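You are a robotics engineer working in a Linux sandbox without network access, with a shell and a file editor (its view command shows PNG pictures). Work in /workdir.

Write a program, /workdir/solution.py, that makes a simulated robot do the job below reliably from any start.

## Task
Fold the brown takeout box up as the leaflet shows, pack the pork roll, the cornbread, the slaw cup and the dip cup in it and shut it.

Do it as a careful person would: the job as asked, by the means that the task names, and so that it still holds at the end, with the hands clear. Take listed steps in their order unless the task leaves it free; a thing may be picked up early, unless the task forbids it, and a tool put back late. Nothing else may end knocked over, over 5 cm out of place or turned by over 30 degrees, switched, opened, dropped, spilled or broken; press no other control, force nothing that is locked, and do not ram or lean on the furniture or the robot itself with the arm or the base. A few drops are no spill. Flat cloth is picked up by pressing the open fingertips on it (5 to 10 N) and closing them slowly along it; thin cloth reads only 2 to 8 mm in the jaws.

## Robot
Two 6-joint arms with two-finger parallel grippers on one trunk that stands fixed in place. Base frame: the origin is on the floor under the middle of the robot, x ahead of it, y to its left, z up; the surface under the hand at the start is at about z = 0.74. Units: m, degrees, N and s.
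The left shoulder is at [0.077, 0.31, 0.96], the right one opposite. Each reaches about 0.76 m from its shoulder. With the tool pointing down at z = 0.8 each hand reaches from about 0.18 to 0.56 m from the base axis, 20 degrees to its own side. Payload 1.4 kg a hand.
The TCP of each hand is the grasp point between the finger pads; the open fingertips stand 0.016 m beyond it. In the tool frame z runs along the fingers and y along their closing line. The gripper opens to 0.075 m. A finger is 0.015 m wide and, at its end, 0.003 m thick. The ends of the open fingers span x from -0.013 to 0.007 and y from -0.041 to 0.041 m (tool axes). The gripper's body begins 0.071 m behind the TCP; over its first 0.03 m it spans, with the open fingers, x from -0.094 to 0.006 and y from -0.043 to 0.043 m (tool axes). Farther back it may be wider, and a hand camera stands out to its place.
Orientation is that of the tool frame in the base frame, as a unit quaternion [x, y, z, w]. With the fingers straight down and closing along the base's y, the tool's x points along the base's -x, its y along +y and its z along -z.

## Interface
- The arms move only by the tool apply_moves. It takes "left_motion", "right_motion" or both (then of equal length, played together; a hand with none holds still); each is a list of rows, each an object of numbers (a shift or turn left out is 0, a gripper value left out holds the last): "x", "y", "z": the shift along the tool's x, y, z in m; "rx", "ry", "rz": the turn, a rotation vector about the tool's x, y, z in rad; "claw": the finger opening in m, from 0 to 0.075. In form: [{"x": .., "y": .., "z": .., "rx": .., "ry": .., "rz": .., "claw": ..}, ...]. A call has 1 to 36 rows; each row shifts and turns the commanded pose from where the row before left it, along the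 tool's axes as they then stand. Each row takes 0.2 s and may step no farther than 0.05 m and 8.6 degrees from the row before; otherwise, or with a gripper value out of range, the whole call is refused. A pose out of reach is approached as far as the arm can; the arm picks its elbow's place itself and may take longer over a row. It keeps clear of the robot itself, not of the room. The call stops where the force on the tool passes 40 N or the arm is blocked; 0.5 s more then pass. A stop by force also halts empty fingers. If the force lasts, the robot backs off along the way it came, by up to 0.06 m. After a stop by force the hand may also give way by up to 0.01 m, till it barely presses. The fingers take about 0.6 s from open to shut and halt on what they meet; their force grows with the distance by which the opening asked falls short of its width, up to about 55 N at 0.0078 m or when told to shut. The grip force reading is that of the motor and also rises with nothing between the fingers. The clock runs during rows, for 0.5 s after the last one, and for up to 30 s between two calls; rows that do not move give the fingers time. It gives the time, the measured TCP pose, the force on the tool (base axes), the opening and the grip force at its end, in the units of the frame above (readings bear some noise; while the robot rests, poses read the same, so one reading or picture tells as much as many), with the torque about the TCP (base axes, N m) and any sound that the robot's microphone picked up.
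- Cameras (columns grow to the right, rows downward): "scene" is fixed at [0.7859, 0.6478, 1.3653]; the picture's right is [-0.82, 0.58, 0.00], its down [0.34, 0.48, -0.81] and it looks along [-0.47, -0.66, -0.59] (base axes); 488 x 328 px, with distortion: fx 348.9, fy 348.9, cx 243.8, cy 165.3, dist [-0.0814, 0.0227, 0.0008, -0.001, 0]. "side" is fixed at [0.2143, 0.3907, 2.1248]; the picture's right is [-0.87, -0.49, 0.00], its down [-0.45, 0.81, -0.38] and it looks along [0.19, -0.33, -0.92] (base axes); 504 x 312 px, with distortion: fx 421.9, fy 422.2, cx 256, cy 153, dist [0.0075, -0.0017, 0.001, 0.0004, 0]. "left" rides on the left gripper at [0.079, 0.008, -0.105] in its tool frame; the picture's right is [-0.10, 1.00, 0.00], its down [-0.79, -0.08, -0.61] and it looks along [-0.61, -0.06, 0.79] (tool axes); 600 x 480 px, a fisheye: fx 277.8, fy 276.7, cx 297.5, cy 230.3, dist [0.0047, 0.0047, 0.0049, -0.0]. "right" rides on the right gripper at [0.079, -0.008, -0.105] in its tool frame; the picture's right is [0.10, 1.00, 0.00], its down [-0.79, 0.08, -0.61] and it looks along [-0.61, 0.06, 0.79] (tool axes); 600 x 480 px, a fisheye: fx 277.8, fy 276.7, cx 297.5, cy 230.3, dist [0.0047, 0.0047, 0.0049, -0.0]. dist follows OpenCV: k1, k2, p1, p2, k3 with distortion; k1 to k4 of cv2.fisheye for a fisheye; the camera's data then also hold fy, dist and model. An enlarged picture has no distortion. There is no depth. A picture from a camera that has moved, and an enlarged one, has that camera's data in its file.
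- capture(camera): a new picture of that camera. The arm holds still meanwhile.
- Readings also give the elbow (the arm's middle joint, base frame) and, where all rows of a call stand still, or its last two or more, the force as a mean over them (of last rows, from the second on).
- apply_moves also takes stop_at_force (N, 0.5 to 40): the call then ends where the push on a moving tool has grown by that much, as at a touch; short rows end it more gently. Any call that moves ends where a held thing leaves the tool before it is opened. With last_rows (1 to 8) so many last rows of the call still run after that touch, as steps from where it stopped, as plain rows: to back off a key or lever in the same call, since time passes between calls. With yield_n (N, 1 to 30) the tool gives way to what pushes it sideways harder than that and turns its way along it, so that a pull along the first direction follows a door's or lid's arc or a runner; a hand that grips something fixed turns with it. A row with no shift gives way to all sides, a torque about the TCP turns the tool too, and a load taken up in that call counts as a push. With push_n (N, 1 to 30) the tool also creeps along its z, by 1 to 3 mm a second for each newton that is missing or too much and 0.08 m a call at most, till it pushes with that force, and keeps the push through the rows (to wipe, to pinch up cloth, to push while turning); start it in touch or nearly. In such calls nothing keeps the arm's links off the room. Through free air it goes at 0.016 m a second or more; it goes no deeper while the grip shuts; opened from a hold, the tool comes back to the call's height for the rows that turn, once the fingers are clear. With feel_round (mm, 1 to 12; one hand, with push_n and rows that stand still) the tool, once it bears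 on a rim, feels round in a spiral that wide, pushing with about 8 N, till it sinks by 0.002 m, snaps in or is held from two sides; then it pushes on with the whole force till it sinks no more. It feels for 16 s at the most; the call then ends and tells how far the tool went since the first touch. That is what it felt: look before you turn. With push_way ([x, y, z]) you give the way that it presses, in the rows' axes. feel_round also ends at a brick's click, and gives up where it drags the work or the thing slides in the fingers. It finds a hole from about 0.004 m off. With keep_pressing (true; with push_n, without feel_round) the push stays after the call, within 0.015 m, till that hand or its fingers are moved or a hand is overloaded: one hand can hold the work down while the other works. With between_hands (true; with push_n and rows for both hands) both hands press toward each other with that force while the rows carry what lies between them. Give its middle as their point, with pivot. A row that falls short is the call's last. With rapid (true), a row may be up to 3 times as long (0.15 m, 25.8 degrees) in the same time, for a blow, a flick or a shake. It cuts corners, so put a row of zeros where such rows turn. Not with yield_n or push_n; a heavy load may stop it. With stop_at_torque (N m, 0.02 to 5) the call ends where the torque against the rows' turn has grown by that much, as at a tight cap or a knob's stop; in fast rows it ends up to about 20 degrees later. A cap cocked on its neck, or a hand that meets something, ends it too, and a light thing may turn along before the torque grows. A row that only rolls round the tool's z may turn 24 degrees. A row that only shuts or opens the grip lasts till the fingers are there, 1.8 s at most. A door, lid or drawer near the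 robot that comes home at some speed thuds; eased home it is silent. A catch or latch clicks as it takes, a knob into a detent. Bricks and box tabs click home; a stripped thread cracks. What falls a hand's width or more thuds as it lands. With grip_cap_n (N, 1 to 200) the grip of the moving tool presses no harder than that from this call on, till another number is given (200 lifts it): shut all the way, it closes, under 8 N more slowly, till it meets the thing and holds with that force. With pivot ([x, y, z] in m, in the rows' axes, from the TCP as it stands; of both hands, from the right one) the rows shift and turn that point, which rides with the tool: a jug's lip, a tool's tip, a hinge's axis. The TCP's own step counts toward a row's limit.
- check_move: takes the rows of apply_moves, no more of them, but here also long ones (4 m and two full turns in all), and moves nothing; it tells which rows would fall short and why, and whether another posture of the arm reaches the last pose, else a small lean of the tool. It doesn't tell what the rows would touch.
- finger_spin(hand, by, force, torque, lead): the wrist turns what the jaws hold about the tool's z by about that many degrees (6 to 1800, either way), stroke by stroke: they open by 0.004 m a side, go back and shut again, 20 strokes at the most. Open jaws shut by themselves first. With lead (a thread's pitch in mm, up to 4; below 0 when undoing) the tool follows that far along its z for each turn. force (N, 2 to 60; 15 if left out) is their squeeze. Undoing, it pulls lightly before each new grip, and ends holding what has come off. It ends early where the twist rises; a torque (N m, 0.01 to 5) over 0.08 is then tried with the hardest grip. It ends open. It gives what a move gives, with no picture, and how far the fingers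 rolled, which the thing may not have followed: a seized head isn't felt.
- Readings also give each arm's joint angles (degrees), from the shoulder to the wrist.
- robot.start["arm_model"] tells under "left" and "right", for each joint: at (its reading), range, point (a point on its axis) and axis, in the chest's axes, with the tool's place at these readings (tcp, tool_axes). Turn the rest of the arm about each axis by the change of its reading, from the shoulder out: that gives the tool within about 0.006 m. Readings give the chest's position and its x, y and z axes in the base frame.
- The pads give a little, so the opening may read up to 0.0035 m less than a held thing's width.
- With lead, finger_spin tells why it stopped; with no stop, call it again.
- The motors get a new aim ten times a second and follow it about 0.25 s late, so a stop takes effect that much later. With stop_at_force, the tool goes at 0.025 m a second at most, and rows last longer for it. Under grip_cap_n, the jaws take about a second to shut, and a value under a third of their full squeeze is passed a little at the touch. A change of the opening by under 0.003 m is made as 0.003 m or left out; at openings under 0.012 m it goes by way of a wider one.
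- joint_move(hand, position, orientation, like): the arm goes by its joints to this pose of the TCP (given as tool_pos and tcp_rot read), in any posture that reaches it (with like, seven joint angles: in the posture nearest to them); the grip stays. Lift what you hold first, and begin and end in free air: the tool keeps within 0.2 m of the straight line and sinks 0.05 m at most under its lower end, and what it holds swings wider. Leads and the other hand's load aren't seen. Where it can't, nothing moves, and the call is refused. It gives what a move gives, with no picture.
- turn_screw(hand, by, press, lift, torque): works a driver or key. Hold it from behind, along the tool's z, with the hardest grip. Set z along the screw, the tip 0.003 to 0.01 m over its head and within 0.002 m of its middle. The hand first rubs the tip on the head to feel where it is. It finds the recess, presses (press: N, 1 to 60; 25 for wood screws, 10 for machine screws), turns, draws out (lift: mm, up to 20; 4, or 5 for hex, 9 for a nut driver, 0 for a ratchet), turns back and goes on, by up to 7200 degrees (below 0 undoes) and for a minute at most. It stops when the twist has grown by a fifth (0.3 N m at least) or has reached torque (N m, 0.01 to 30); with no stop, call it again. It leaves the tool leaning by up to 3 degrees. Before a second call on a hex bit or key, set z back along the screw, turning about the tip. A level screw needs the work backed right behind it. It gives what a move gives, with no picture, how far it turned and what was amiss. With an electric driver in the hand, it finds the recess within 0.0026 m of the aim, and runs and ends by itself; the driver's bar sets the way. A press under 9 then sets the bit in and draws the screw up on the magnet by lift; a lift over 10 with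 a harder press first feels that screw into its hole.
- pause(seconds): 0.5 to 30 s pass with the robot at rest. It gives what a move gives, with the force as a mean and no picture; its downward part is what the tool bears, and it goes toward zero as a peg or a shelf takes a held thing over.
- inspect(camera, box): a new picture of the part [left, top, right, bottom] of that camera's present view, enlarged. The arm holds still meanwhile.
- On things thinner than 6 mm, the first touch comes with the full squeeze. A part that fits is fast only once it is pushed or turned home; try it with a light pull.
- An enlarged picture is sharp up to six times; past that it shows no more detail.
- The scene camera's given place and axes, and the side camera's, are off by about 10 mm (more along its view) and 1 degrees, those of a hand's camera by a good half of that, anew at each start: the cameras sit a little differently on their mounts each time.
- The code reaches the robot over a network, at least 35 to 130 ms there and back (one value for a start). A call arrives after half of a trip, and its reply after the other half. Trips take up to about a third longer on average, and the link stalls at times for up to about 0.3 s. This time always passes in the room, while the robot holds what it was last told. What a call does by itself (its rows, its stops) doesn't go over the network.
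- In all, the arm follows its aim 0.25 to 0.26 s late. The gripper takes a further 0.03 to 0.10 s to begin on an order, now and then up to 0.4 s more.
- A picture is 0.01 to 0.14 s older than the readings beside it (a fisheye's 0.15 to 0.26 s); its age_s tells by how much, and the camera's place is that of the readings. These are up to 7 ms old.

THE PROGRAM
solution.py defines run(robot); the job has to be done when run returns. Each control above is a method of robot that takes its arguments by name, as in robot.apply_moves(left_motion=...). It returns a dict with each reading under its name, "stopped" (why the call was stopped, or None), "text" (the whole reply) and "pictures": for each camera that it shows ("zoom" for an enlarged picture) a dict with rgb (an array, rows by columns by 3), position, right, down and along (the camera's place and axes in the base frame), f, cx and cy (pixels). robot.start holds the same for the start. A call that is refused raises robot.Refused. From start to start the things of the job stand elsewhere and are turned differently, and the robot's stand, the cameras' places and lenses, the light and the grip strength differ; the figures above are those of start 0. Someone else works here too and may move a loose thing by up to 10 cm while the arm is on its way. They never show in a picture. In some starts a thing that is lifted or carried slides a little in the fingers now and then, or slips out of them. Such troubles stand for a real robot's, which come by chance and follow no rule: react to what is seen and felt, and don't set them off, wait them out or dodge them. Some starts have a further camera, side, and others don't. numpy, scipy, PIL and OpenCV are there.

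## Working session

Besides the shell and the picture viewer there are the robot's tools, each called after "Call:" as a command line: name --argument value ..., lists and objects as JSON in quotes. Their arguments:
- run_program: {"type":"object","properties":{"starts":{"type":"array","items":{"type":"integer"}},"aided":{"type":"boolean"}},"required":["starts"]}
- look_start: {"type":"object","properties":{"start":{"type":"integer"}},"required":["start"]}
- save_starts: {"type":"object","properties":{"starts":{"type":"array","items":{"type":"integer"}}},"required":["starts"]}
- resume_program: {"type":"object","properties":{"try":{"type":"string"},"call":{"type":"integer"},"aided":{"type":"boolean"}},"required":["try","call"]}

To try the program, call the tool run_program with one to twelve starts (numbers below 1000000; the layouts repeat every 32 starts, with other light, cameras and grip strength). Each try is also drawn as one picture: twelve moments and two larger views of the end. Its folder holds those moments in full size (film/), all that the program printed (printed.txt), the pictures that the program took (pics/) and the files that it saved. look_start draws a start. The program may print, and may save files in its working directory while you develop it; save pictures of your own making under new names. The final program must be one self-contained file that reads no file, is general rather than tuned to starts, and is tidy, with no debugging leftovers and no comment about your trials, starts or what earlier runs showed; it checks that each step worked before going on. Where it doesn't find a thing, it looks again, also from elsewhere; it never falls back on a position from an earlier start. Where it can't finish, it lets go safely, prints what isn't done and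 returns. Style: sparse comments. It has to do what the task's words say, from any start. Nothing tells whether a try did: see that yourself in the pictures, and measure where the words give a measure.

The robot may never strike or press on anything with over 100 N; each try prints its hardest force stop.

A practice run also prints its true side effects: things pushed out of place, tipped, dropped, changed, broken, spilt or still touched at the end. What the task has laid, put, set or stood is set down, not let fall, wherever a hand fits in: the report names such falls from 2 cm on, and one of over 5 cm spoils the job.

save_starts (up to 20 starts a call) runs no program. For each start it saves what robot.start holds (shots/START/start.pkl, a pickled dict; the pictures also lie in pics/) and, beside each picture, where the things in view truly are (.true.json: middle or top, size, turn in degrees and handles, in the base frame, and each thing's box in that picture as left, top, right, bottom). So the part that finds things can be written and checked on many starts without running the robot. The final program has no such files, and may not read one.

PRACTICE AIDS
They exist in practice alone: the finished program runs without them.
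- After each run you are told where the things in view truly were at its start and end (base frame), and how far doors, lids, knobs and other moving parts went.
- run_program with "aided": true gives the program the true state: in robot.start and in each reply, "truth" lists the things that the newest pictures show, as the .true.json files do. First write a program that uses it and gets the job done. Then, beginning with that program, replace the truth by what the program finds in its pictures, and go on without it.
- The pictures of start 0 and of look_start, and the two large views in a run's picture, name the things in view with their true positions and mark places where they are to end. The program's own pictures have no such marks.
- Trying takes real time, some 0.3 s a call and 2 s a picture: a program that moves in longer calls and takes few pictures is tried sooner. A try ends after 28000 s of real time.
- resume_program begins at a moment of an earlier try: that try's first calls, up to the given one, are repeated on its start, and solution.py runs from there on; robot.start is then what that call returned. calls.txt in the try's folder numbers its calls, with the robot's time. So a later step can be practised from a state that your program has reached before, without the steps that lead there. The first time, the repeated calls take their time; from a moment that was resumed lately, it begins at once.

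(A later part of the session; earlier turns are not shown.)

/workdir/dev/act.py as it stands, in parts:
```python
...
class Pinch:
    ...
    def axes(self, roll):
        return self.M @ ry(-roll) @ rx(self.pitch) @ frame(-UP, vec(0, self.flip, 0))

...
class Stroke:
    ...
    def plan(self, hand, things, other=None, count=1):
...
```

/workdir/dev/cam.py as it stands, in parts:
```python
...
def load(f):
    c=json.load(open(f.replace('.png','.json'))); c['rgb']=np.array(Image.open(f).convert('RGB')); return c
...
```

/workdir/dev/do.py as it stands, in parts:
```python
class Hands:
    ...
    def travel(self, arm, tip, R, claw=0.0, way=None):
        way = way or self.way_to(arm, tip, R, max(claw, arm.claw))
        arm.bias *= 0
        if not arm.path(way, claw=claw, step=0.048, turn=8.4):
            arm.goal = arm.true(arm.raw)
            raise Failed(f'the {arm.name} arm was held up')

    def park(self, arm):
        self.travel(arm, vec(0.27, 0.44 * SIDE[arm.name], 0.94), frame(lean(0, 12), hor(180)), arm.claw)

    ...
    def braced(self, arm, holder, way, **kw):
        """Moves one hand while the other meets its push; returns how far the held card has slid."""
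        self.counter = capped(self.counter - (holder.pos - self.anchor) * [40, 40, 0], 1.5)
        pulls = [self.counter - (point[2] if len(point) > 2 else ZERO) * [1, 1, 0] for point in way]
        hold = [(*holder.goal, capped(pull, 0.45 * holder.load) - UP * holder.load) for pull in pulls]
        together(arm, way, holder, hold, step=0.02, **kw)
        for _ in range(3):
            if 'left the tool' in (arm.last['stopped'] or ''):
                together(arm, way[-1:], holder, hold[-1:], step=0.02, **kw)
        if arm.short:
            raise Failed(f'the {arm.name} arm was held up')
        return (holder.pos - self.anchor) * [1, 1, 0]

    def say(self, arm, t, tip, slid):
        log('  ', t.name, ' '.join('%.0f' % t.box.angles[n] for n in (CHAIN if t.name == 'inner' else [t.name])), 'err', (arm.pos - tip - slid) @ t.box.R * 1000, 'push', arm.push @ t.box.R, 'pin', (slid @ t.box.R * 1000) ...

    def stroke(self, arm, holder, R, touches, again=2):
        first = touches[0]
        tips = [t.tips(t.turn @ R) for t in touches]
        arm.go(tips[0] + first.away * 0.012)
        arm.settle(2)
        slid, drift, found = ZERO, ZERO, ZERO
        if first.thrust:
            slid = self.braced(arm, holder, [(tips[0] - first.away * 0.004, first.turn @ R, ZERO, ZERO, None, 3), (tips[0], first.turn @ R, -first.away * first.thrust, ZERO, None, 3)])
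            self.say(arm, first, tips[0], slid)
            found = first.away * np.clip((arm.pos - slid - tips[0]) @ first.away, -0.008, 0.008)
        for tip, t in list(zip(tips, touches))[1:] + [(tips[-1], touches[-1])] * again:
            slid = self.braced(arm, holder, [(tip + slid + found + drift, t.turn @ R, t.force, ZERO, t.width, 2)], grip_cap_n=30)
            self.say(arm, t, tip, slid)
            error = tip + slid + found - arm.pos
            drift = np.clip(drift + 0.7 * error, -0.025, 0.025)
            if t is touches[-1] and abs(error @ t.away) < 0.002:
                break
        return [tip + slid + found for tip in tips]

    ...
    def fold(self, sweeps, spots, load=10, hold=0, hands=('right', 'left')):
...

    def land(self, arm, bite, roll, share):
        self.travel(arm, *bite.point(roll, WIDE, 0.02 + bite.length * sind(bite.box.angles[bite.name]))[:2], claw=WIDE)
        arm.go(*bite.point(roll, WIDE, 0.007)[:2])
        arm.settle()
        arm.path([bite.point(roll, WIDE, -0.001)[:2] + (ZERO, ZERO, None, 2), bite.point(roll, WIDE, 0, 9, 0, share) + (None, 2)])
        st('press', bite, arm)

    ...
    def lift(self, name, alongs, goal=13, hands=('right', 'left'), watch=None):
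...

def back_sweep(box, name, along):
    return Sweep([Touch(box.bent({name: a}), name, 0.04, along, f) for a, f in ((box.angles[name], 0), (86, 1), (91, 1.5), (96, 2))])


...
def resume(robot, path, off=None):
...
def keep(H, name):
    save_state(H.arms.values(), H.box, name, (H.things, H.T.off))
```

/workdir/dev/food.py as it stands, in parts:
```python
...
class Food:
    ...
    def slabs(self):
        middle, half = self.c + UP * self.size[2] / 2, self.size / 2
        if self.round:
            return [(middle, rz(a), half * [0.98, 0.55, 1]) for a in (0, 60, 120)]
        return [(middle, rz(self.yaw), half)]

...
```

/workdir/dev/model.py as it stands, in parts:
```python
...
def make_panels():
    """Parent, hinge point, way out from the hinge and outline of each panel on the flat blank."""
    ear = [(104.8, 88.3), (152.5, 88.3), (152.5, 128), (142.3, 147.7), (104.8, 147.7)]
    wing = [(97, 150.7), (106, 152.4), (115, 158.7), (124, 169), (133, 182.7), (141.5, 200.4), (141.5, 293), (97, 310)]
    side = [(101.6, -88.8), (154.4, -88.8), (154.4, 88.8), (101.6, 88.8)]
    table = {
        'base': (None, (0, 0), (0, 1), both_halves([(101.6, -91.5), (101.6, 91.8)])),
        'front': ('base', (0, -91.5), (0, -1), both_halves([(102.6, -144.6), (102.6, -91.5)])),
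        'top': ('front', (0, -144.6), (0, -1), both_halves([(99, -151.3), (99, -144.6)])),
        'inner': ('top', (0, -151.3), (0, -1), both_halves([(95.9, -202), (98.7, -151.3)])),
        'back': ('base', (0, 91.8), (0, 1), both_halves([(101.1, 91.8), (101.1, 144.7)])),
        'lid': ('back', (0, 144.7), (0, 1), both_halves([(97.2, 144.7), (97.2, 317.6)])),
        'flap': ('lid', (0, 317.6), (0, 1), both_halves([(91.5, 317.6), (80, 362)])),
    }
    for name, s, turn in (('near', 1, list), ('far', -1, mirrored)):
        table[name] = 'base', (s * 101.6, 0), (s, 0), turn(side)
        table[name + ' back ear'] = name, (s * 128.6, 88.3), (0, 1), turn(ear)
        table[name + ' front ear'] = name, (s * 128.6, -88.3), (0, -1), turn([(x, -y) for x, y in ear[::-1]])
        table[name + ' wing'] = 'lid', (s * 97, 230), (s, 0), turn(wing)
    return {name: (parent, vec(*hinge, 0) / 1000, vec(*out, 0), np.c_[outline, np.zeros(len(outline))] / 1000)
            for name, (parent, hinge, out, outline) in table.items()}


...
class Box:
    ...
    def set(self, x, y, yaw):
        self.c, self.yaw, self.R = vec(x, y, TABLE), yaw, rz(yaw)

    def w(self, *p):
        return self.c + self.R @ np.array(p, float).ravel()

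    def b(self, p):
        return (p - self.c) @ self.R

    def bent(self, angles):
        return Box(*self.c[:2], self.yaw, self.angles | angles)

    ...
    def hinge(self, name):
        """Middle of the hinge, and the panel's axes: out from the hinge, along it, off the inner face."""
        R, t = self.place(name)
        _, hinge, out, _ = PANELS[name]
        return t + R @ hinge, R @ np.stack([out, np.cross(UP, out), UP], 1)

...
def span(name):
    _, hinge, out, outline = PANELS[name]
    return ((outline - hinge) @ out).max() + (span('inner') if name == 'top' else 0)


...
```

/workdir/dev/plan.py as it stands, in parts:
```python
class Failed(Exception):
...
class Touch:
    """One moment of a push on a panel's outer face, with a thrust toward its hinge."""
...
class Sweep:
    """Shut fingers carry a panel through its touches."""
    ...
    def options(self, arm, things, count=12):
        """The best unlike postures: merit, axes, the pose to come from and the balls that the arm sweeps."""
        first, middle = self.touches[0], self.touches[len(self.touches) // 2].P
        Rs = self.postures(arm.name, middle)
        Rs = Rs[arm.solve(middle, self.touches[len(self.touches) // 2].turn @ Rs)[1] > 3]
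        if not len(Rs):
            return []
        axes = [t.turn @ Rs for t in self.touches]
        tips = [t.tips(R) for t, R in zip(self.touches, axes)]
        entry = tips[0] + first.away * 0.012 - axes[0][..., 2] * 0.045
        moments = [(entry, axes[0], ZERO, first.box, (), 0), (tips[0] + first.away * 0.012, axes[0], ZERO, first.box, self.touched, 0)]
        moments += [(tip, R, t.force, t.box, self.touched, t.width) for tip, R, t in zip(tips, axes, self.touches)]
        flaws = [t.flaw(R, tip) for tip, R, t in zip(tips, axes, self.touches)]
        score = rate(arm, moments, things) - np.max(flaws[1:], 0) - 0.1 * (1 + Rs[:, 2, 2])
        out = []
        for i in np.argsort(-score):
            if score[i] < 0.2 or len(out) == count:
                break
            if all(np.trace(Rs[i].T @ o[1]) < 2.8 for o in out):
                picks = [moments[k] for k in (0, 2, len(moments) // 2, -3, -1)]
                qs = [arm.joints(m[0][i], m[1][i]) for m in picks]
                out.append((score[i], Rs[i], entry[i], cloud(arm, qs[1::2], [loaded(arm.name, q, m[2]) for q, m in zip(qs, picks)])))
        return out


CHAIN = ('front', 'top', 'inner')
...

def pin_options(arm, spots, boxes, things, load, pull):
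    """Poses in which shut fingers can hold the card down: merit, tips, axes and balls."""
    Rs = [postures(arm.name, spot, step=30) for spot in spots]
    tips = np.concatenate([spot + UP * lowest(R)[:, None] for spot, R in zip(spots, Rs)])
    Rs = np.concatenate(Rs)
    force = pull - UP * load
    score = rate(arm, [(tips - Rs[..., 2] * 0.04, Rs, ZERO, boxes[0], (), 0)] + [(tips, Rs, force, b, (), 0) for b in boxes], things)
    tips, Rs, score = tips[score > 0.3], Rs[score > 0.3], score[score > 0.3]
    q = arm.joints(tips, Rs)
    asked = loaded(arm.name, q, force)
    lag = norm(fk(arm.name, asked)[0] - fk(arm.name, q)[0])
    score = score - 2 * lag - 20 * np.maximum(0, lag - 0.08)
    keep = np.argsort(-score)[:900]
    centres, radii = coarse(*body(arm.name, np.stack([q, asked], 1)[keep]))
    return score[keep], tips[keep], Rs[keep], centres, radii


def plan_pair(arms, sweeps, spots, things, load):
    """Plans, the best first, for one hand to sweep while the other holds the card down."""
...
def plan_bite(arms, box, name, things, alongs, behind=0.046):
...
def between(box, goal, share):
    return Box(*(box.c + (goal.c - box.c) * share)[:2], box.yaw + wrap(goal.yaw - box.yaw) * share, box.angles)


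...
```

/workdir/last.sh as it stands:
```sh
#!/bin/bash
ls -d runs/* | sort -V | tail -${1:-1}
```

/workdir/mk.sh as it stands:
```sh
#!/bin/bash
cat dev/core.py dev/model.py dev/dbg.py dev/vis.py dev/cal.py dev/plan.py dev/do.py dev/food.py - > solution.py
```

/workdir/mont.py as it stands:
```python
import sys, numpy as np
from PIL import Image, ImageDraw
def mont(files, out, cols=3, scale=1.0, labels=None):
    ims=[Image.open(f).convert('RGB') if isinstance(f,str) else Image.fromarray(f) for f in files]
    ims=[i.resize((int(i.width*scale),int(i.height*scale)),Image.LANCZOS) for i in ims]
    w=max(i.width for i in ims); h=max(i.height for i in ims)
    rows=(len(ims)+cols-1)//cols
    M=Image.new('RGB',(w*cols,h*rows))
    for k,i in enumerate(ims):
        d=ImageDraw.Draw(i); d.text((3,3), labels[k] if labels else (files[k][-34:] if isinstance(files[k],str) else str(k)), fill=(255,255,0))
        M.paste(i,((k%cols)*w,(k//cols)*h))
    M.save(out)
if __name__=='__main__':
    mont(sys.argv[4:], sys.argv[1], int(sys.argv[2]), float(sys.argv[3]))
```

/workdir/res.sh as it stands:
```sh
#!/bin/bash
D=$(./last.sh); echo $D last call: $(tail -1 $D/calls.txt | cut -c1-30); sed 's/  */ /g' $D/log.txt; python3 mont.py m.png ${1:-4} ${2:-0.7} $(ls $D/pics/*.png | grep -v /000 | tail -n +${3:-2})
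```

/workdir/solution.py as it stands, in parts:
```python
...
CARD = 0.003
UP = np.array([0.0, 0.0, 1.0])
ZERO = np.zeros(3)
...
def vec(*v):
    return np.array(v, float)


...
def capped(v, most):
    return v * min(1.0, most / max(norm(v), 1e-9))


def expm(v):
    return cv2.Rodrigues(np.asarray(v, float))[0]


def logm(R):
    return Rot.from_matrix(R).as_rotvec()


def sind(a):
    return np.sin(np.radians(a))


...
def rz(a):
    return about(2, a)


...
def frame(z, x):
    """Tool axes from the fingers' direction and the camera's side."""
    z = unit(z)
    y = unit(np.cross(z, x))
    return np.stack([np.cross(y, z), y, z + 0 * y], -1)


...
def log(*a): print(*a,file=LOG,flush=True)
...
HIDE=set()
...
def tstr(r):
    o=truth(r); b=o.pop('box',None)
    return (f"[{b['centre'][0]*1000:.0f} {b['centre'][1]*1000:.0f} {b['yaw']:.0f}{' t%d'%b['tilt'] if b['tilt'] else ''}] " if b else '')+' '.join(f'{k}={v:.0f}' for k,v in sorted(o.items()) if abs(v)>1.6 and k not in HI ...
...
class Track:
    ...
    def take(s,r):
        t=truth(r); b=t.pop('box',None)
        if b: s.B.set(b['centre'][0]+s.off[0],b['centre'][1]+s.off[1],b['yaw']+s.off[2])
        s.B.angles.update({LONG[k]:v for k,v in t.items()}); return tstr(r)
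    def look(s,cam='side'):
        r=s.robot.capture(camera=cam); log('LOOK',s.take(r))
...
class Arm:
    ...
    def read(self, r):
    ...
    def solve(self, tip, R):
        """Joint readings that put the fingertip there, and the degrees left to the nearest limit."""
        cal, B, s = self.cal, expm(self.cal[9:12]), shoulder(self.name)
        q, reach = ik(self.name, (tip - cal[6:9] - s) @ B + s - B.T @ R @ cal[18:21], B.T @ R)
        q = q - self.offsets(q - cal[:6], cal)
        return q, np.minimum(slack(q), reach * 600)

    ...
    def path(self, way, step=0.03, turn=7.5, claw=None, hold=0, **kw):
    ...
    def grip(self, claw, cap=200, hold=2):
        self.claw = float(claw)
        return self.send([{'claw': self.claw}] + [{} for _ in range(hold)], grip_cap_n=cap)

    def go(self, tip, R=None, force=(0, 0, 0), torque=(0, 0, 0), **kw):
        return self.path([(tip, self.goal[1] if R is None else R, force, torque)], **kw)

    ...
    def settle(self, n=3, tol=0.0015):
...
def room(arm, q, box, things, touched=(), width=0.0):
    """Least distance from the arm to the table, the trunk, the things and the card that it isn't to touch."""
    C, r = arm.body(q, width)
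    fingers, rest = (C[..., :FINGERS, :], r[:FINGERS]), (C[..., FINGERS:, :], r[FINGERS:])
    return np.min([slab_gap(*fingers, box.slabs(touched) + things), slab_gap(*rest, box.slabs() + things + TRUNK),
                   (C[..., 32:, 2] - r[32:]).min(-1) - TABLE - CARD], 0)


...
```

View /workdir/m.png

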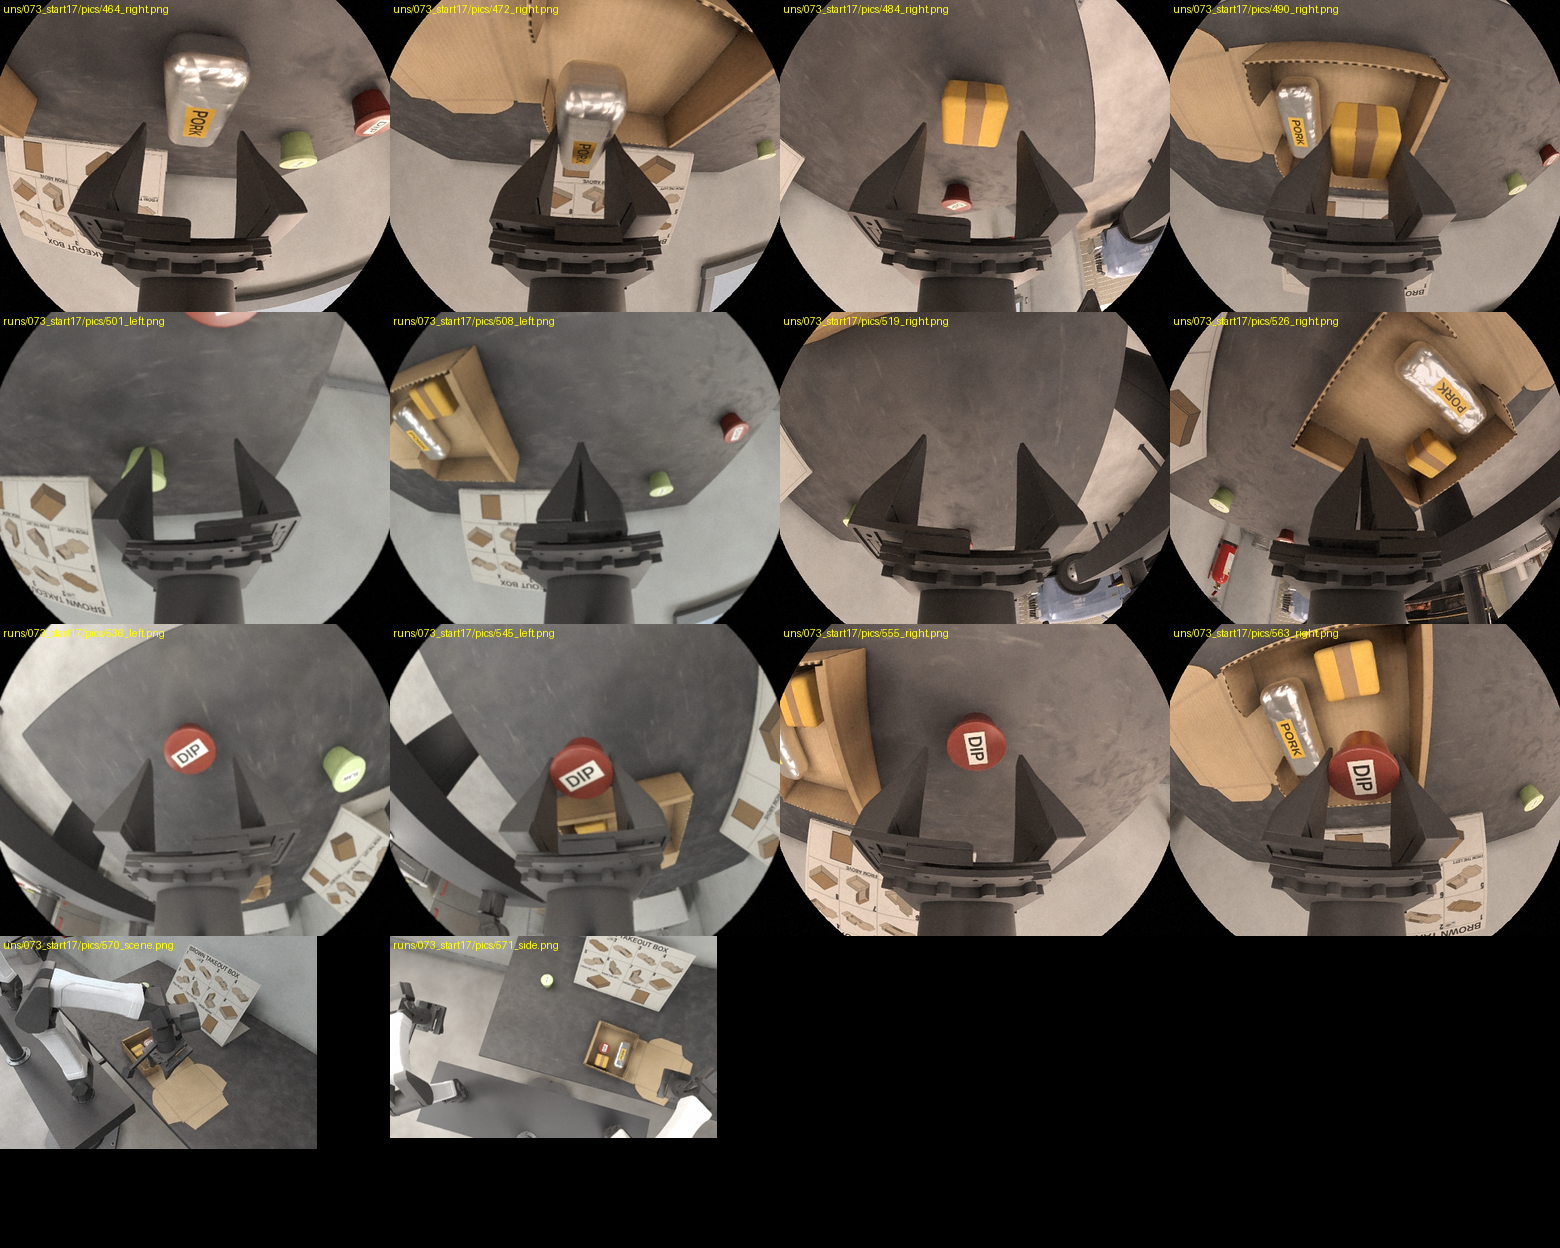

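```bash
cd /workdir
python3 - <<'E'
s=open('dev/model.py').read()
s=s.replace("(s * 97, 230)","(s * 97, 247)")
open('dev/model.py','w').write(s)
s=open('dev/plan.py').read()
s=s.replace("moments = [(entry, axes[0], ZERO, first.box, (), 0), (tips[0] + first.away * 0.012, axes[0], ZERO, first.box, self.touched, 0)]","moments = [(entry, axes[0], ZERO, first.box, (), first.width), (tips[0] + first.away * 0.012, axes[0], ZERO, first.box, self.touched, first.width)]")
s=s.replace('''def pin_options(''','''class Grip:
    """One moment at which the fingers hold a panel by its faces and turn with it."""

    def __init__(self, box, name, spot, start, force=ZERO):
        O, M = box.hinge(name)
        self.box, self.name, self.force, self.width = box, name, force, 0.03 if box is start else 0.012
        self.P, self.away, self.turn = O + M @ spot, M[:, 0], M @ start.hinge(name)[1].T

    def tips(self, Rs):
        return self.P + 0 * Rs[..., 0]

    def flaw(self, Rs, tips):
        return 0 * tips[:, 0]


class Haul(Sweep):
    def __init__(self, boxes, name, spot, touched=()):
        super().__init__([Grip(box, name, spot, boxes[0]) for box in boxes], touched)

    def postures(self, hand, middle):
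        pitch, flip = (a.ravel() for a in np.meshgrid(np.arange(-63, 64, 7.0), (1, -1)))
        first = self.touches[0]
        return first.box.hinge(first.name)[1] @ rz(pitch) @ frame(vec(-1, 0, 0), np.multiply.outer(flip, vec(0, 1, 0)))


def pin_options(''')
open('dev/plan.py','w').write(s)
s=open('dev/do.py').read()
s=s.replace('''    def land(self''','''    def haul(self, hauls):
        options = [(*o, haul, arm) for haul in hauls for arm in self.arms.values() for o in haul.options(arm, self.things, 1)]
        if not options:
            raise Failed('no way to take hold of it')
        score, R, entry, _, haul, arm = max(options, key=lambda o: o[0])
        first, last = haul.touches[0], haul.touches[-1]
        log('HAUL', arm.name, '%.2f' % score, R[:, 2] @ self.box.R, self.box.b(first.P) * 1000)
        self.travel(arm, entry, R, first.width)
        arm.go(first.P + first.away * 0.012)
        arm.settle(2)
        arm.go(first.P)
        arm.grip(0, 20, hold=1)
        log('  w', arm.width, tstr(arm.last))
        for t in haul.touches[1:]:
            arm.path([(t.P, t.turn @ R, t.force)], step=0.025, turn=6)
            log('  err', (arm.pos - t.P) @ self.box.R * 1000, tstr(arm.last))
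        arm.settle(2)
        log('  err', (arm.pos - t.P) @ self.box.R * 1000, tstr(arm.last))
        return arm, haul, R

    def land(self''')
s=s.replace('''def back_sweep''','''def tuck_sweep(box, name, along, top):
    start, length = box.angles[name], span(name)
    angles = np.linspace(start, top, max(4, int((top - start) / 14)))
    return Sweep([Touch(box.bent({name: a}), name, length - np.interp(a, (15, 25, 45, 100), (0.042, 0.03, 0.017, 0.013)), along,
                        np.interp(a - start, (0, 15, 100), (0.5, 1.2, 2.5)), np.interp(a, (30, 65), (3, 0))) for a in angles])


def back_sweep''')
open('dev/do.py','w').write(s)
E
./mk.sh <<'E'
def run(robot):
    H,L,R,B=resume(robot,'/workdir/runs/073_start17/s8.pkl'); HIDE.update(('lbe','rbe','rs','rfe','lfe','ls','top','iw','fw'))
    try:
        H.T.take(robot.start); B.angles.update(front=90,top=81,inner=98)
        H.things=Food('slaw cup',.652,.117,0).slabs()
        goal=Box(0.39,0.03,180,B.angles)
        arm,haul,Q=H.haul([Haul([between(B,goal,f) for f in np.linspace(0,1,5)],'front',vec(0.028,a,0.003),CHAIN+('near front ear','far front ear')) for a in (0,)])
        tip,Q=arm.goal
        arm.path([(tip,Q,ZERO,ZERO,0.025,3),(tip+UP*0.05,Q)],grip_cap_n=200)
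        H.T.take(arm.last); H.park(arm); H.T.look()
        keep(H,'s9')
        for n,top in (('flap',165),('near wing',128),('far wing',128)):
            H.lift(n,(-.02,0,.02))
            spots=[B.w(x,y,CARD) for x in (-.04,0,.04) for y in (.17,.2,.23)[n=='flap':]]
            H.fold([tuck_sweep(B,n,a,top) for a in (-.02,0,.02)],spots,load=10,hold=2)
            keep(H,'s_'+n[:3])
    except (Failed,AssertionError) as e:
        log('FAIL',e)
    robot.capture(camera='scene'); robot.capture(camera='side')
E
cat > t.py <<'E'
from solution import *
class Rb:
    start=pickle.load(open('shots/17/start.pkl','rb'))
rb=Rb(); rb.start['truth']=[]
H,L,R,B=resume(rb,'/workdir/runs/073_start17/s8.pkl')
np.set_printoptions(precision=2)
B.angles.update(front=90,top=81,inner=98); H.things=Food('slaw cup',.652,.117,0).slabs()
goal=Box(0.39,0.03,180,B.angles)
h=Haul([between(B,goal,f) for f in np.linspace(0,1,5)],'front',vec(0.028,0,0.003),CHAIN+('near front ear','far front ear'))
for a in (L,R): print([(o[0],o[1][:,2]) for o in h.options(a,H.things,1)])
def show(ps):
    for p in ps[:1]: print(p[1].name,'%.2f'%p[0],p[3][:,2]@B.R,p[3][:,0]@B.R,B.b(p[5]),np.array(p[-3:]))
for y in (0.03,0.1):
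  B.set(0.39,y,180); B.angles.update({'flap':0,'near wing':0,'far wing':0})
  for n,top in (('flap',165),('near wing',128),('far wing',128)):
    print(n,plan_bite([L,R],B,n,H.things,(-.02,0,.02),0.011)[::3])
    B.angles[n]=18
    spots=[B.w(x,y,CARD) for x in (-.04,0,.04) for y in (.17,.2,.23)[n=='flap':]]
    show(plan_pair([R,L],[tuck_sweep(B,n,a,top) for a in (-.02,0,.02)],spots,H.things,10)); B.angles[n]=top*.58
E
python3 t.py
```

```text
[(np.float64(0.9819152044288992), array([ 0.57, -0.05, -0.82]))]
[(np.float64(0.9882947592858927), array([ 0.47, -0.04, -0.88]))]
flap (np.float64(1.0), array([ 0.,  0., -1., 40.]))
right 0.83 [-0.13 -0.63 -0.77] [ 0.99 -0.01 -0.17] [-0.   0.2  0. ] [0.07 0.88 0.89]
near wing (np.float64(0.8800000000000001), array([ 0.,  0.,  1., 34.]))
right 0.70 [-0.02 -0.17 -0.98] [-0.09 -0.98  0.17] [0.04 0.17 0.01] [0.05 0.86 0.86]
far wing (np.float64(1.0), array([ 0.,  0., -1., 40.]))
right 0.80 [-0.05 -0.17 -0.98] [ 0.06 -0.98  0.16] [0.04 0.23 0.  ] [0.05 0.86 0.87]
flap (np.float64(1.0), array([ 0.,  0., -1., 40.]))
right 0.84 [-0.17 -0.62 -0.77] [ 0.99 -0.13 -0.11] [-0.   0.2  0. ] [0.06 0.88 0.93]
near wing (np.float64(0.8300873612218502), array([  0., -24.,   1.,  40.]))
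right 0.77 [-0.08 -0.64 -0.77] [ 0.18  0.75 -0.64] [0.   0.23 0.  ] [0.05 0.83 0.85]
far wing (np.float64(0.9546196222929866), array([-20.,   0.,  -1.,  40.]))
right 0.79 [-0.05 -0.34 -0.94] [ 0.21 -0.92  0.32] [0.04 0.23 0.01] [0.05 0.85 0.91]
```

Call:
resume_program --try "073_start17" --call 507 --aided true

```text
start 17: the program ran to its end; ended at 1116 s after 139 calls; force stops 0; side effects: to roll broken; pork roll was let fall 3 cm into its place; picture: runs/074_start17/film.png
truly, at the start (base frame, m): brown takeout box middle [0.412, -0.213, 0.741], turned 175.0 degrees; pork roll middle [0.495, 0.037, 0.759], turned -2.0 degrees; brown takeout box inside top [0.412, -0.215, 0.743], turned 175.0 degrees; cornbread middle [0.349, 0.072, 0.757], turned 54.0 degrees; slaw cup middle [0.577, 0.185, 0.76], turned -172.0 degrees; dip cup middle [0.459, 0.211, 0.756], turned 15.0 degrees; brown takeout box right side middle [0.285, -0.203, 0.741], turned to 0.0 degrees (shut 90.0, open 0.0); brown takeout box right front ear middle [0.294, -0.086, 0.741], turned to -0.0 degrees (shut 90.0, open 0.0); brown takeout box front wall middle [0.422, -0.095, 0.741], turned to -0.0 degrees (shut 90.0, open 0.0); brown takeout box wall top middle [0.424, -0.066, 0.741], turned to -0.0 degrees (shut 90.0, open 0.0); brown takeout box right back ear middle [0.275, -0.32, 0.741], turned to 0.0 degrees (shut 90.0, open 0.0); brown takeout box inner wall middle [0.426, -0.036, 0.741], turned to -0.0 degrees (shut 90.0, open 0.0); brown takeout box back wall middle [0.403, -0.331, 0.741], turned to -0.0 degrees (shut 90.0, open 0.0); brown takeout box left side middle [0.54, -0.223, 0.741], turned to 0.0 degrees (shut 90.0, open 0.0); brown takeout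 box left front ear middle [0.549, -0.106, 0.741], turned to -0.0 degrees (shut 90.0, open 0.0); brown takeout box right lid wing middle [0.276, -0.438, 0.741], turned to 0.0 degrees (shut 90.0, open 0.0)
truly, at the end (base frame, m): brown takeout box middle [0.381, 0.029, 0.741], turned 180.0 degrees; pork roll middle [0.377, -0.022, 0.762], turned 0.0 degrees; brown takeout box inside top [0.381, 0.027, 0.743], turned 180.0 degrees; cornbread middle [0.322, 0.05, 0.76], turned 3.0 degrees; slaw cup middle [0.646, 0.117, 0.76], turned -179.0 degrees; dip cup middle [0.377, 0.057, 0.759], turned 4.0 degrees; brown takeout box lid flap middle [0.38, -0.286, 0.764], turned to 96.1 degrees (shut 90.0, open 0.0); brown takeout box right lid wing middle [0.263, -0.205, 0.748], turned to 17.4 degrees (shut 90.0, open 0.0); brown takeout box lid middle [0.38, -0.202, 0.741], turned to 0.0 degrees (shut 90.0, open 0.0); brown takeout box left lid wing middle [0.485, -0.206, 0.761], turned to 67.8 degrees (shut 90.0, open 0.0); brown takeout box right front ear middle [0.309, 0.118, 0.768], turned to 89.6 degrees (shut 90.0, open 0.0); brown takeout box wall top middle [0.381, 0.117, 0.795], turned to 80.9 degrees (shut 90.0, open 0.0); brown takeout box front wall middle [0.381, 0.121, 0.768], turned to 89.5 degrees (shut 90.0, open 0.0); brown takeout box inner wall middle [0.381, 0.114, 0.77], turned to 98.2 degrees (shut 90.0, open 0.0); brown takeout box right back ear middle [0.308, -0.062, 0.768], turned to 84.6 degrees (shut 90.0, open 0.0); brown takeout box back wall middle [0.38, -0.089, 0.741], turned to 0.0 degrees (shut 90.0, open 0.0)
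truly, parts that move: brown takeout box right side turns from 90 (shut) to 0 (open) degrees: 0 at the start, 0 to 90.1 on the way, 90 at the end; brown takeout box right front ear turns from 90 (shut) to 0 (open) degrees: -0 at the start, -0 to 89.6 on the way, 89.6 at the end; brown takeout box front wall turns from 90 (shut) to 0 (open) degrees: -0 at the start, -0 to 89.6 on the way, 89.5 at the end; brown takeout box wall top turns from 90 (shut) to 0 (open) degrees: -0 at the start, -0 to 81.3 on the way, 80.9 at the end; brown takeout box right back ear turns from 90 (shut) to 0 (open) degrees: 0 at the start, 0 to 84.8 on the way, 84.6 at the end; brown takeout box inner wall turns from 90 (shut) to 0 (open) degrees: -0 at the start, -0 to 99.2 on the way, 98.2 at the end; brown takeout box back wall turns from 90 (shut) to 0 (open) degrees: -0 at the start, -0.1 to -0 on the way, 0 at the end; brown takeout box left side turns from 90 (shut) to 0 (open) degrees: 0 at the start, 0 to 90 on the way, 90 at the end
```

```bash
cd /workdir; ./res.sh 4 0.65 1 | cut -c1-170
```

```text
runs/074_start17 last call: 646 1115.5 s capture
HAUL right 0.99 [-0.5 0. -0.9] [ 0. -88.5 29.5]
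 w 0.009 [405 -242 174] 
 err [-0.9 -1.7 -0. ] [399 -175 176] 
 err [-1.2 -0.1 0.3] [395 -108 177] 
 err [ 0.7 -0.1 0.9] [388 -39 178] 
 err [ 3.7 -1.3 1.3] [380 31 180] 
 err [ 1.2 -1.4 1.3] [381 32 180] 
LOOK [381 32 180] 
NIP flap 0 right 1.00 [ 0. 0. -1. 40.] level -2.0
 press A (-11.0 -1.6 3.4) B (65.8 -2.1 1.1) phi -1.7 w 74.8 F [ 1. -1. 10.] [381 32 180] 0
 close 8 A (-10.6 -1.5 3.5) B (42.4 -1.8 1.4) phi -2.3 w 51.0 F [ 3. 1. 11.] [381 30 180] 1
 top 0 A (-11.5 -4.0 3.4) B (24.1 -4.2 33.8) phi 40.6 w 44.8 F [-2. -2. 17.] [381 29 180] 19
slipped [381 29 180] flap=19
LOOK [381 29 180] flap=19
plan 0.83 right flap [65. 88. 89.] z [-0.1 -0.6 -0.8] x [ 1. -0. -0.2] pin [ 0. 200.] [-0.2 0.3 -0.9] t 3
 flap 19 err [-4. -3.7 0.8] push [ 0.7 -2. 0.9] pin [0.7 2.7] [381 30 180] flap=20
 flap 35 err [-4. 0.7 -4.2] push [ 0.9 -2.8 1.8] pin [0.8 2.4] [381 30 180] flap=26
 flap 51 err [-4. 1.5 -2.4] push [ 0.6 -2.8 1.8] pin [0.6 1.9] [381 30 180] flap=45
 flap 67 err [-2.9 -1.3 1.1] push [ 0.8 -3.1 1.7] pin [0.7 1.3] [381 30 180] flap=65
 flap 84 err [-2.8 -4.1 -0.3] push [ 1.2 -3. 2. ] pin [1. 1.3] [381 30 180] flap=85
 flap 100 err [-2.6 -3.2 -1.7] push [ 1.7 -2.8 2.4] pin [1.1 1.4] [381 30 180] flap=100
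 flap 116 err [ 3.8 -5.5 -1.5] push [ 1.2 -2.3 2.2] pin [1. 1.3] [381 30 180] flap=122
 flap 132 err [ 3.1 -2.7 -0. ] push [ 1. -4.4 -1.9] pin [1. 1.2] [381 30 180] flap=133
 flap 149 err [ 3.6 -3.1 -0.3] push [ 0.5 -4.2 -2.7] pin [0.7 0.9] [381 30 180] flap=150
 flap 165 err [ 4.3 -2.9 -0.3] push [ 0.1 -3.2 -2.5] pin [-0.8 -0.7] [381 30 180] flap=167
held [381 30 180] flap=167
LOOK [381 30 180] flap=96
NIP near wing 0 right 0.88 [ 0. 0. 1. 34.] level -2.0
 press A (-9.7 3.8 2.7) B (67.2 3.5 0.1) phi -1.9 w 75.0 F [-0. 0. 9.] [381 30 180] 0
 close 0 A (-4.0 3.1 2.8) B (48.1 2.7 2.3) phi -0.7 w 50.1 F [ 6. -2. 13.] [379 29 179] 3
low [379 29 179] flap=96
LOOK [379 29 179] flap=96
NIP near wing 1 right 0.88 [ 0. 0. 1. 34.] level -1.1
 press A (-12.7 3.8 2.7) B (64.3 4.0 0.6) phi -1.6 w 75.0 F [-0. 2. 9.] [379 29 179] 1
 close 4 A (-11.8 2.6 2.7) B (40.9 2.6 1.5) phi -1.3 w 50.7 F [ 5. -1. 12.] [379 30 179] 3
 top 4 A (-12.8 3.1 2.8) B (28.1 3.3 29.8) phi 33.5 w 47.0 F [ 3. -0. 18.] [379 30 179] 43
lifted [379 30 179] flap=96 rw=17
LOOK [379 30 179] flap=96 rw=17
plan 0.75 left near wing [47. 81. 92.] z [ 0.1 0.5 -0.9] x [ 0.1 -0.9 -0.5] pin [-40. 230.] [ 0.2 -0.6 -0.8] t 9
 near wing 17 err [-4.6 4.8 0.9] push [-2.7 -0.1 0.5] pin [ 2.2 -1.1] [379 30 179] flap=96 rw=17
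 near wing 36 err [-1.5 3.5 -3.7] push [-3.3 -2.2 3.6] pin [ 2.1 -0.6] [379 30 179] flap=96 rw=23
 near wing 54 err [ 5.9 1.9 -5.2] push [-3.6 -3.6 5.6] pin [0.8 0. ] [379 30 179] flap=96 rw=30
 near wing 73 err [-24.1 0.1 11.2] push [-1.1 0.4 -1.2] pin [ 0.2 -0.4] [379 30 179] flap=96 rw=17
 near wing 91 err [-17.3 2.2 3.3] push [-0.6 0.5 -1.6] pin [ 0.4 -0.3] [379 30 179] flap=96 rw=17
 near wing 110 err [-6.6 -2.1 -5.2] push [-0.6 -0.3 -0.4] pin [ 0.5 -0.2] [379 30 179] flap=96 rw=17
 near wing 128 err [-3.1 -4.7 -5. ] push [-0.3 -0.2 -0.7] pin [ 0.6 -0.1] [379 30 179] flap=96 rw=17
held [379 30 179] flap=96 rw=17
LOOK [379 30 179] flap=96 rw=17
NIP far wing 0 right 1.00 [ 0. 0. -1. 40.] level -2.0
 press A (-9.6 -5.3 3.4) B (67.4 -4.6 0.7) phi -2.0 w 75.0 F [-3. 1. 10.] [379 30 179] 0
 close 5 A (-9.4 -4.1 3.3) B (43.3 -3.6 1.6) phi -1.8 w 50.7 F [ 5. 0. 10.] [380 29 180] 2
 top 0 A (-12.7 5.9 2.9) B (23.5 6.6 33.0) phi 39.8 w 45.1 F [-5. -1. 18.] [380 30 179] 9
slipped [380 30 180] flap=96 lw=9 rw=17
LOOK [380 30 180] flap=96 lw=9 rw=17
NIP far wing 9 right 1.00 [ 0. 0. -1. 40.] level -2.4
 press A (-9.7 -2.8 3.2) B (67.3 -2.3 2.3) phi -0.6 w 75.0 F [-4. -1. 11.] [380 30 180] 9
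 close 6 A (-12.5 -3.4 3.2) B (39.6 -2.9 2.0) phi -1.3 w 50.1 F [3. 1. 9.] [381 29 180] 11
 top 0 A (-13.7 -5.2 3.0) B (22.7 -5.1 32.9) phi 39.4 w 45.1 F [-2. -1. 16.] [381 29 180] 52
slipped [381 29 180] flap=96 lw=24 rw=17
LOOK [381 29 180] flap=96 lw=24 rw=17
plan 0.81 right far wing [54. 88. 87.] z [-0.1 -0.2 -1. ] x [ 0.1 -1. 0.2] pin [ 40. 230.] [-0.2 0.3 -0.9] t 2
 far wing 24 err [ 6.8 2.1 -1.5] push [ 2.6 -0.8 -0.9] pin [-2.1 -1.4] [381 29 180] flap=96 lw=28 rw=17
 far wing 41 err [ 3.5 1.5 -5.8] push [3.5 0.4 2.8] pin [-1.5 -1. ] [381 29 180] flap=96 lw=38 rw=17
 far wing 58 err [ 2. 1.1 -3.9] push [3.5 0.8 4.8] pin [-0.9 -0.7] [381 29 180] flap=96 lw=54 rw=17
 far wing 76 err [5.8 1.2 0.8] push [3.7 0.5 4.4] pin [-0.9 -0.7] [381 29 180] flap=96 lw=76 rw=17
 far wing 93 err [ 8.6 1.4 -0.1] push [3.5 0.2 3.7] pin [-1.2 -0.7] [381 29 180] flap=96 lw=95 rw=17
 far wing 111 err [ 4.9 1.3 -0.8] push [4.1 0.4 3.8] pin [-1.1 -0.8] [381 29 180] flap=96 lw=106 rw=17
 far wing 128 err [-2.2 1.1 2.6] push [4.7 0.1 2.8] pin [-1.1 -0.6] [381 29 180] flap=96 lw=108 rw=17
 far wing 128 err [0.1 1.3 1.7] push [5.1 0. 2.9] pin [-1.1 -0.6] [381 29 180] flap=96 lw=112 rw=17
 far wing 128 err [4. 0.2 2.7] push [ 5.1 -0.2 2. ] pin [-1.1 -0.6] [381 29 180] flap=96 lw=118 rw=17
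held [381 29 180] flap=96 lw=118 rw=17
LOOK [381 29 180] flap=96 lw=68 rw=17
```

```bash
cd /workdir; tail -5 runs/074_start17/calls.txt
python3 - <<'E'
s=open('dev/do.py').read()
a=s.index("        for tip, t in list(zip(tips, touches))[1:] + [(tips[-1], touches[-1])] * again:")
b=s.index("        return [tip + slid + found for tip in tips]")
s=s[:a]+'''        extra = 0.0
        for tip, t in list(zip(tips, touches))[1:]:
            for _ in range(3 if t.thrust > 1 or t is touches[-1] else 1):
                slid = self.braced(arm, holder, [(tip + slid + found + drift, t.turn @ R, t.force - t.away * extra, ZERO, t.width, 2)], grip_cap_n=30)
                self.say(arm, t, tip + found, slid)
                error = tip + slid + found - arm.pos
                lag = -error @ t.away
                drift = np.clip(drift + 0.7 * error, -0.025, 0.025)
                extra = np.clip(extra + 150 * lag, 0, 3)
                if lag < 0.0025:
                    break
'''+s[b:]
s=s.replace("def stroke(self, arm, holder, R, touches, again=2):","def stroke(self, arm, holder, R, touches):")
s=s.replace('''        self.counter = capped(self.counter - (holder.pos''','''        if holder is None:
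            if not arm.path(way, step=0.02, **kw):
                raise Failed(f'the {arm.name} arm was held up')
            return ZERO
        self.counter = capped(self.counter - (holder.pos''')
s=s.replace("np.interp(a - start, (0, 15, 100), (0.5, 1.2, 2.5)), np.interp(a, (30, 65), (3, 0))) for a in angles])\n\n\ndef back_sweep","np.interp(a - start, (0, 15, 100), (0.5, 1.2, 3.5)), np.interp(a, (30, 65), (4.5, 0))) for a in angles])\n\n\ndef back_sweep")
s=s.replace("angles = np.linspace(start, top, max(4, int((top - start) / 14)))","angles = np.r_[np.arange(start, 55, 12), np.linspace(65, top, int((top - 35) / 17))]")
s=s.replace('''def back_sweep''','''def lid_sweep(box, along):
    now = box.angles['back'], box.angles['lid']
    states = [now] + [np.maximum(now, s) for s in ((58, 3), (74, 5), (89, 9), (90, 25), (90, 42), (90, 56), (90, 66), (90, 72), (90, 77), (90, 82), (90, 87), (90, 91))]
    touches = []
    for back, lid in states:
        total = back + lid
        touches.append(Touch(box.bent({'back': back, 'lid': lid}), 'lid', span('lid') - 0.025 / sind(min(total, 65)), along, np.interp(total, (now[0] + now[1], 100, 160, 180), (0, 1, 1.5, 4)),
                             np.interp(total, (100, 130), (0, -1)), lead=np.interp(total, (60, 110), (25, 0.1))))
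    return Sweep(touches, ('lid', 'flap'))


def back_sweep''')
open('dev/do.py','w').write(s)
E
./mk.sh <<'E'
def run(robot):
    H,L,R,B=resume(robot,'/workdir/runs/074_start17/s_far.pkl'); HIDE.update(('lbe','rbe','rs','rfe','lfe','ls','top','iw','fw'))
    try:
        n='near wing'
        spots=[B.w(x,y,CARD) for x in (-.04,0,.04) for y in (.17,.2,.23)]
        H.fold([tuck_sweep(B,n,a,128) for a in (-.02,0,.02)],spots,load=12,hold=2)
        keep(H,'s10')
        boxes=[B]+[B.bent({'back':a,'lid':a/10}) for a in (15,30,45,60,75,88)]
        arm,haul,Q=H.haul([Haul(boxes,n,vec(0.028,s*0.03,0)) for n,s in (('near wing',1),('far wing',-1))])
        arm.path([(t.P,t.turn@Q) for t in haul.touches[-2:2:-1]]); log('back',tstr(arm.last))
        tip,Q=arm.goal
        arm.path([(tip,Q,ZERO,ZERO,0.03,3),(tip-Q[:,2]*0.05,Q)],grip_cap_n=200)
        H.T.take(arm.last); H.park(arm); H.T.look()
        keep(H,'s11')
        options=[(*o,sw,a) for sw in [lid_sweep(B,0)] for a in (L,R) for o in sw.options(a,H.things,1)]
        score,Q,entry,_,sw,arm=max(options,key=lambda o:o[0]); log('LID',arm.name,score,Q[:,2]@B.R,Q[:,0]@B.R)
        H.travel(arm,entry,sw.touches[0].turn@Q)
        tips=H.stroke(arm,None,Q,sw.touches)
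        robot.capture(camera='scene')
        arm.path([(tips[-1],Q,-UP*9,ZERO,None,4)]); log('press',tstr(arm.last))
        arm.go(tips[-1]+UP*0.06); log('up',H.T.take(arm.last))
        H.park(arm); log(tstr(robot.pause(seconds=3))); H.T.look()
        keep(H,'s12')
    except (Failed,AssertionError) as e:
        log('FAIL',e)
    robot.capture(camera='scene'); robot.capture(camera='side')
E
sed -i "s/' '.join('%.0f' % t.box.angles\[n\] for n in (CHAIN if t.name == 'inner' else \[t.name\]))/' '.join('%.0f' % t.box.angles[n] for n in (CHAIN if t.name == 'inner' else ['back', 'lid'] if t.name == 'lid' else [t.name]))/" dev/do.py solution.py
cat > t.py <<'E'
from solution import *
class Rb:
    start=pickle.load(open('shots/17/start.pkl','rb'))
rb=Rb(); rb.start['truth']=[]
H,L,R,B=resume(rb,'/workdir/runs/074_start17/s_far.pkl')
np.set_printoptions(precision=2)
B.angles['near wing']=72
boxes=[B]+[B.bent({'back':a,'lid':a/10}) for a in (15,30,45,60,75,88)]
for n,s in (('near wing',1),('far wing',-1)):
  h=Haul(boxes,n,vec(0.028,s*0.03,0))
  for a in (L,R): print(n,a.name,[(o[0],o[1][:,2]@B.R) for o in h.options(a,H.things,1)])
B.angles.update(back=45,lid=3)
for a in (L,R): print([(o[0],o[1][:,2]@B.R) for o in lid_sweep(B,0).options(a,H.things,1)])
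E
python3 t.py
```

```text
642 1110.4 s apply_moves
643 1115.3 s apply_moves
644 1115.4 s capture
645 1115.4 s capture
646 1115.5 s capture
near wing left []
near wing right []
far wing left []
far wing right []
[]
[(np.float64(0.9652115435681905), array([-0.08, -0.33, -0.94]))]
```

```bash
cd /workdir; cat > t.py <<'E'
from solution import *
class Rb:
    start=pickle.load(open('shots/17/start.pkl','rb'))
rb=Rb(); rb.start['truth']=[]
H,L,R,B=resume(rb,'/workdir/runs/074_start17/s_far.pkl')
np.set_printoptions(precision=0)
B.angles['near wing']=72
boxes=[B]+[B.bent({'back':a,'lid':a/10}) for a in (15,30,45,60,75,88)]
for n,s in (('near wing',1),('far wing',-1)):
  h=Haul(boxes,n,vec(0.028,s*0.03,0)); Rs=h.postures('right',0)
  print(n)
  for i in range(len(Rs)):
    o=[]
    for t in h.touches[::2]:
        q,lee=R.solve(t.P,t.turn@Rs[i]); o+=[lee,1000*room(R,q[None],t.box,[],(n,),t.width)[0]]
    if min(o[0],o[2])>0: print(Rs[i][:,2]@B.R*100,Rs[i][:,0]@B.R*100,np.array(o))
E
python3 t.py
```

```text
near wing
[-27.  47. -84.] [15. 88. 45.] [  40.    6.    4.    6.  -51.    6. -102.  -50.]
[-29.  36. -89.] [11. 93. 34.] [ 34.  19.  11.  19. -45.  12. -97. -42.]
[-30.  24. -92.] [ 7. 97. 23.] [ 29.  29.  18.  24. -38.  24. -91. -46.]
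[-31.  12. -94.] [ 4. 99. 12.] [ 25.  29.  24.  25. -31.  25. -86. -49.]
[-31.  -0. -95.] [  0. 100.   0.] [ 21.  28.  30.  25. -24.  25. -80. -52.]
[-31. -12. -94.] [ -4.  99. -12.] [ 18.  27.  35.  25. -17.  25. -75. -53.]
[-30. -24. -92.] [ -7.  97. -23.] [ 16.  24.  39.  24. -10.  24. -69. -42.]
[-29. -36. -89.] [-11.  93. -34.] [ 15.  22.  42.  24.  -4.  24. -64. -27.]
[-27. -47. -84.] [-15.  88. -45.] [ 15.  18.  39.  21.   1.  21. -59. -10.]
[-25. -57. -78.] [-18.  82. -55.] [ 16.  15.  37.  17.   6.  17. -54.   6.]
[-23. -67. -71.] [-21.  74. -64.] [ 10.  11.  35.  14.  11.  14. -50.  14.]
[-31. -12. -94.] [  4. -99.  12.] [ 16.   6.   4.   9. -34.   9. -84. -15.]
[-30. -24. -92.] [  7. -97.  23.] [ 18.   3.  11.   7. -27.   7. -78.   2.]
[-29. -36. -89.] [ 11. -93.  34.] [ 20.   1.  18.   5. -19.   5. -73.   9.]
[-27. -47. -84.] [ 15. -88.  45.] [ 23.   0.  24.   4. -13.   4. -67.   5.]
[-25. -57. -78.] [ 18. -82.  55.] [ 28.  -3.  30.   3.  -6.   3. -55.   3.]
[-23. -67. -71.] [ 21. -74.  64.] [ 33.  -5.  33.   2.  -0.   2. -43.   2.]
[-20. -75. -62.] [ 23. -66.  72.] [ 38.  -5.  33.   0.   5.   0. -33.   0.]
[-17. -83. -53.] [ 26. -56.  79.] [ 34. -17.  34.  -1.  11.  -1. -25.  -1.]
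[-14. -89. -43.] [ 28. -45.  85.] [ 30. -31.  35.  -3.  15.  -3. -17.  -3.]
far wing
```

```bash
cd /workdir; python3 - <<'E'
s=open('dev/plan.py').read()
s=s.replace('''    def __init__(self, box, name, spot, start, force=ZERO):
        O, M = box.hinge(name)
        self.box, self.name, self.force, self.width = box, name, force, 0.03 if box is start else 0.012
        self.P, self.away, self.turn = O + M @ spot, M[:, 0], M @ start.hinge(name)[1].T
''','''    def __init__(self, box, name, spot, start, swivel=0.6):
        O, M = box.hinge(name)
        turn = M @ start.hinge(name)[1].T
        self.box, self.name, self.force, self.width = box, name, ZERO, 0.03 if box is start else 0.012
        self.P, self.away, self.turn = O + M @ spot, M[:, 0], expm(-swivel * (logm(turn) @ M[:, 2]) * M[:, 2]) @ turn
''')
open('dev/plan.py','w').write(s)
E
sed -n '/^def run/,$p' solution.py > /tmp/run.py; ./mk.sh < /tmp/run.py
cat > t.py <<'E'
from solution import *
class Rb:
    start=pickle.load(open('shots/17/start.pkl','rb'))
rb=Rb(); rb.start['truth']=[]
H,L,R,B=resume(rb,'/workdir/runs/074_start17/s_far.pkl')
np.set_printoptions(precision=2)
B.angles['near wing']=72
boxes=[B]+[B.bent({'back':a,'lid':a/10}) for a in (15,30,45,60,75,88)]
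for n,s in (('near wing',1),('far wing',-1)):
  h=Haul(boxes,n,vec(0.028,s*0.03,0))
  for a in (L,R): print(n,a.name,[(o[0],o[1][:,2]@B.R) for o in h.options(a,H.things,1)])
E
python3 t.py
```

```text
near wing left [(np.float64(0.7650441286773147), array([-0.23,  0.67, -0.71]))]
near wing right []
far wing left []
far wing right []
```

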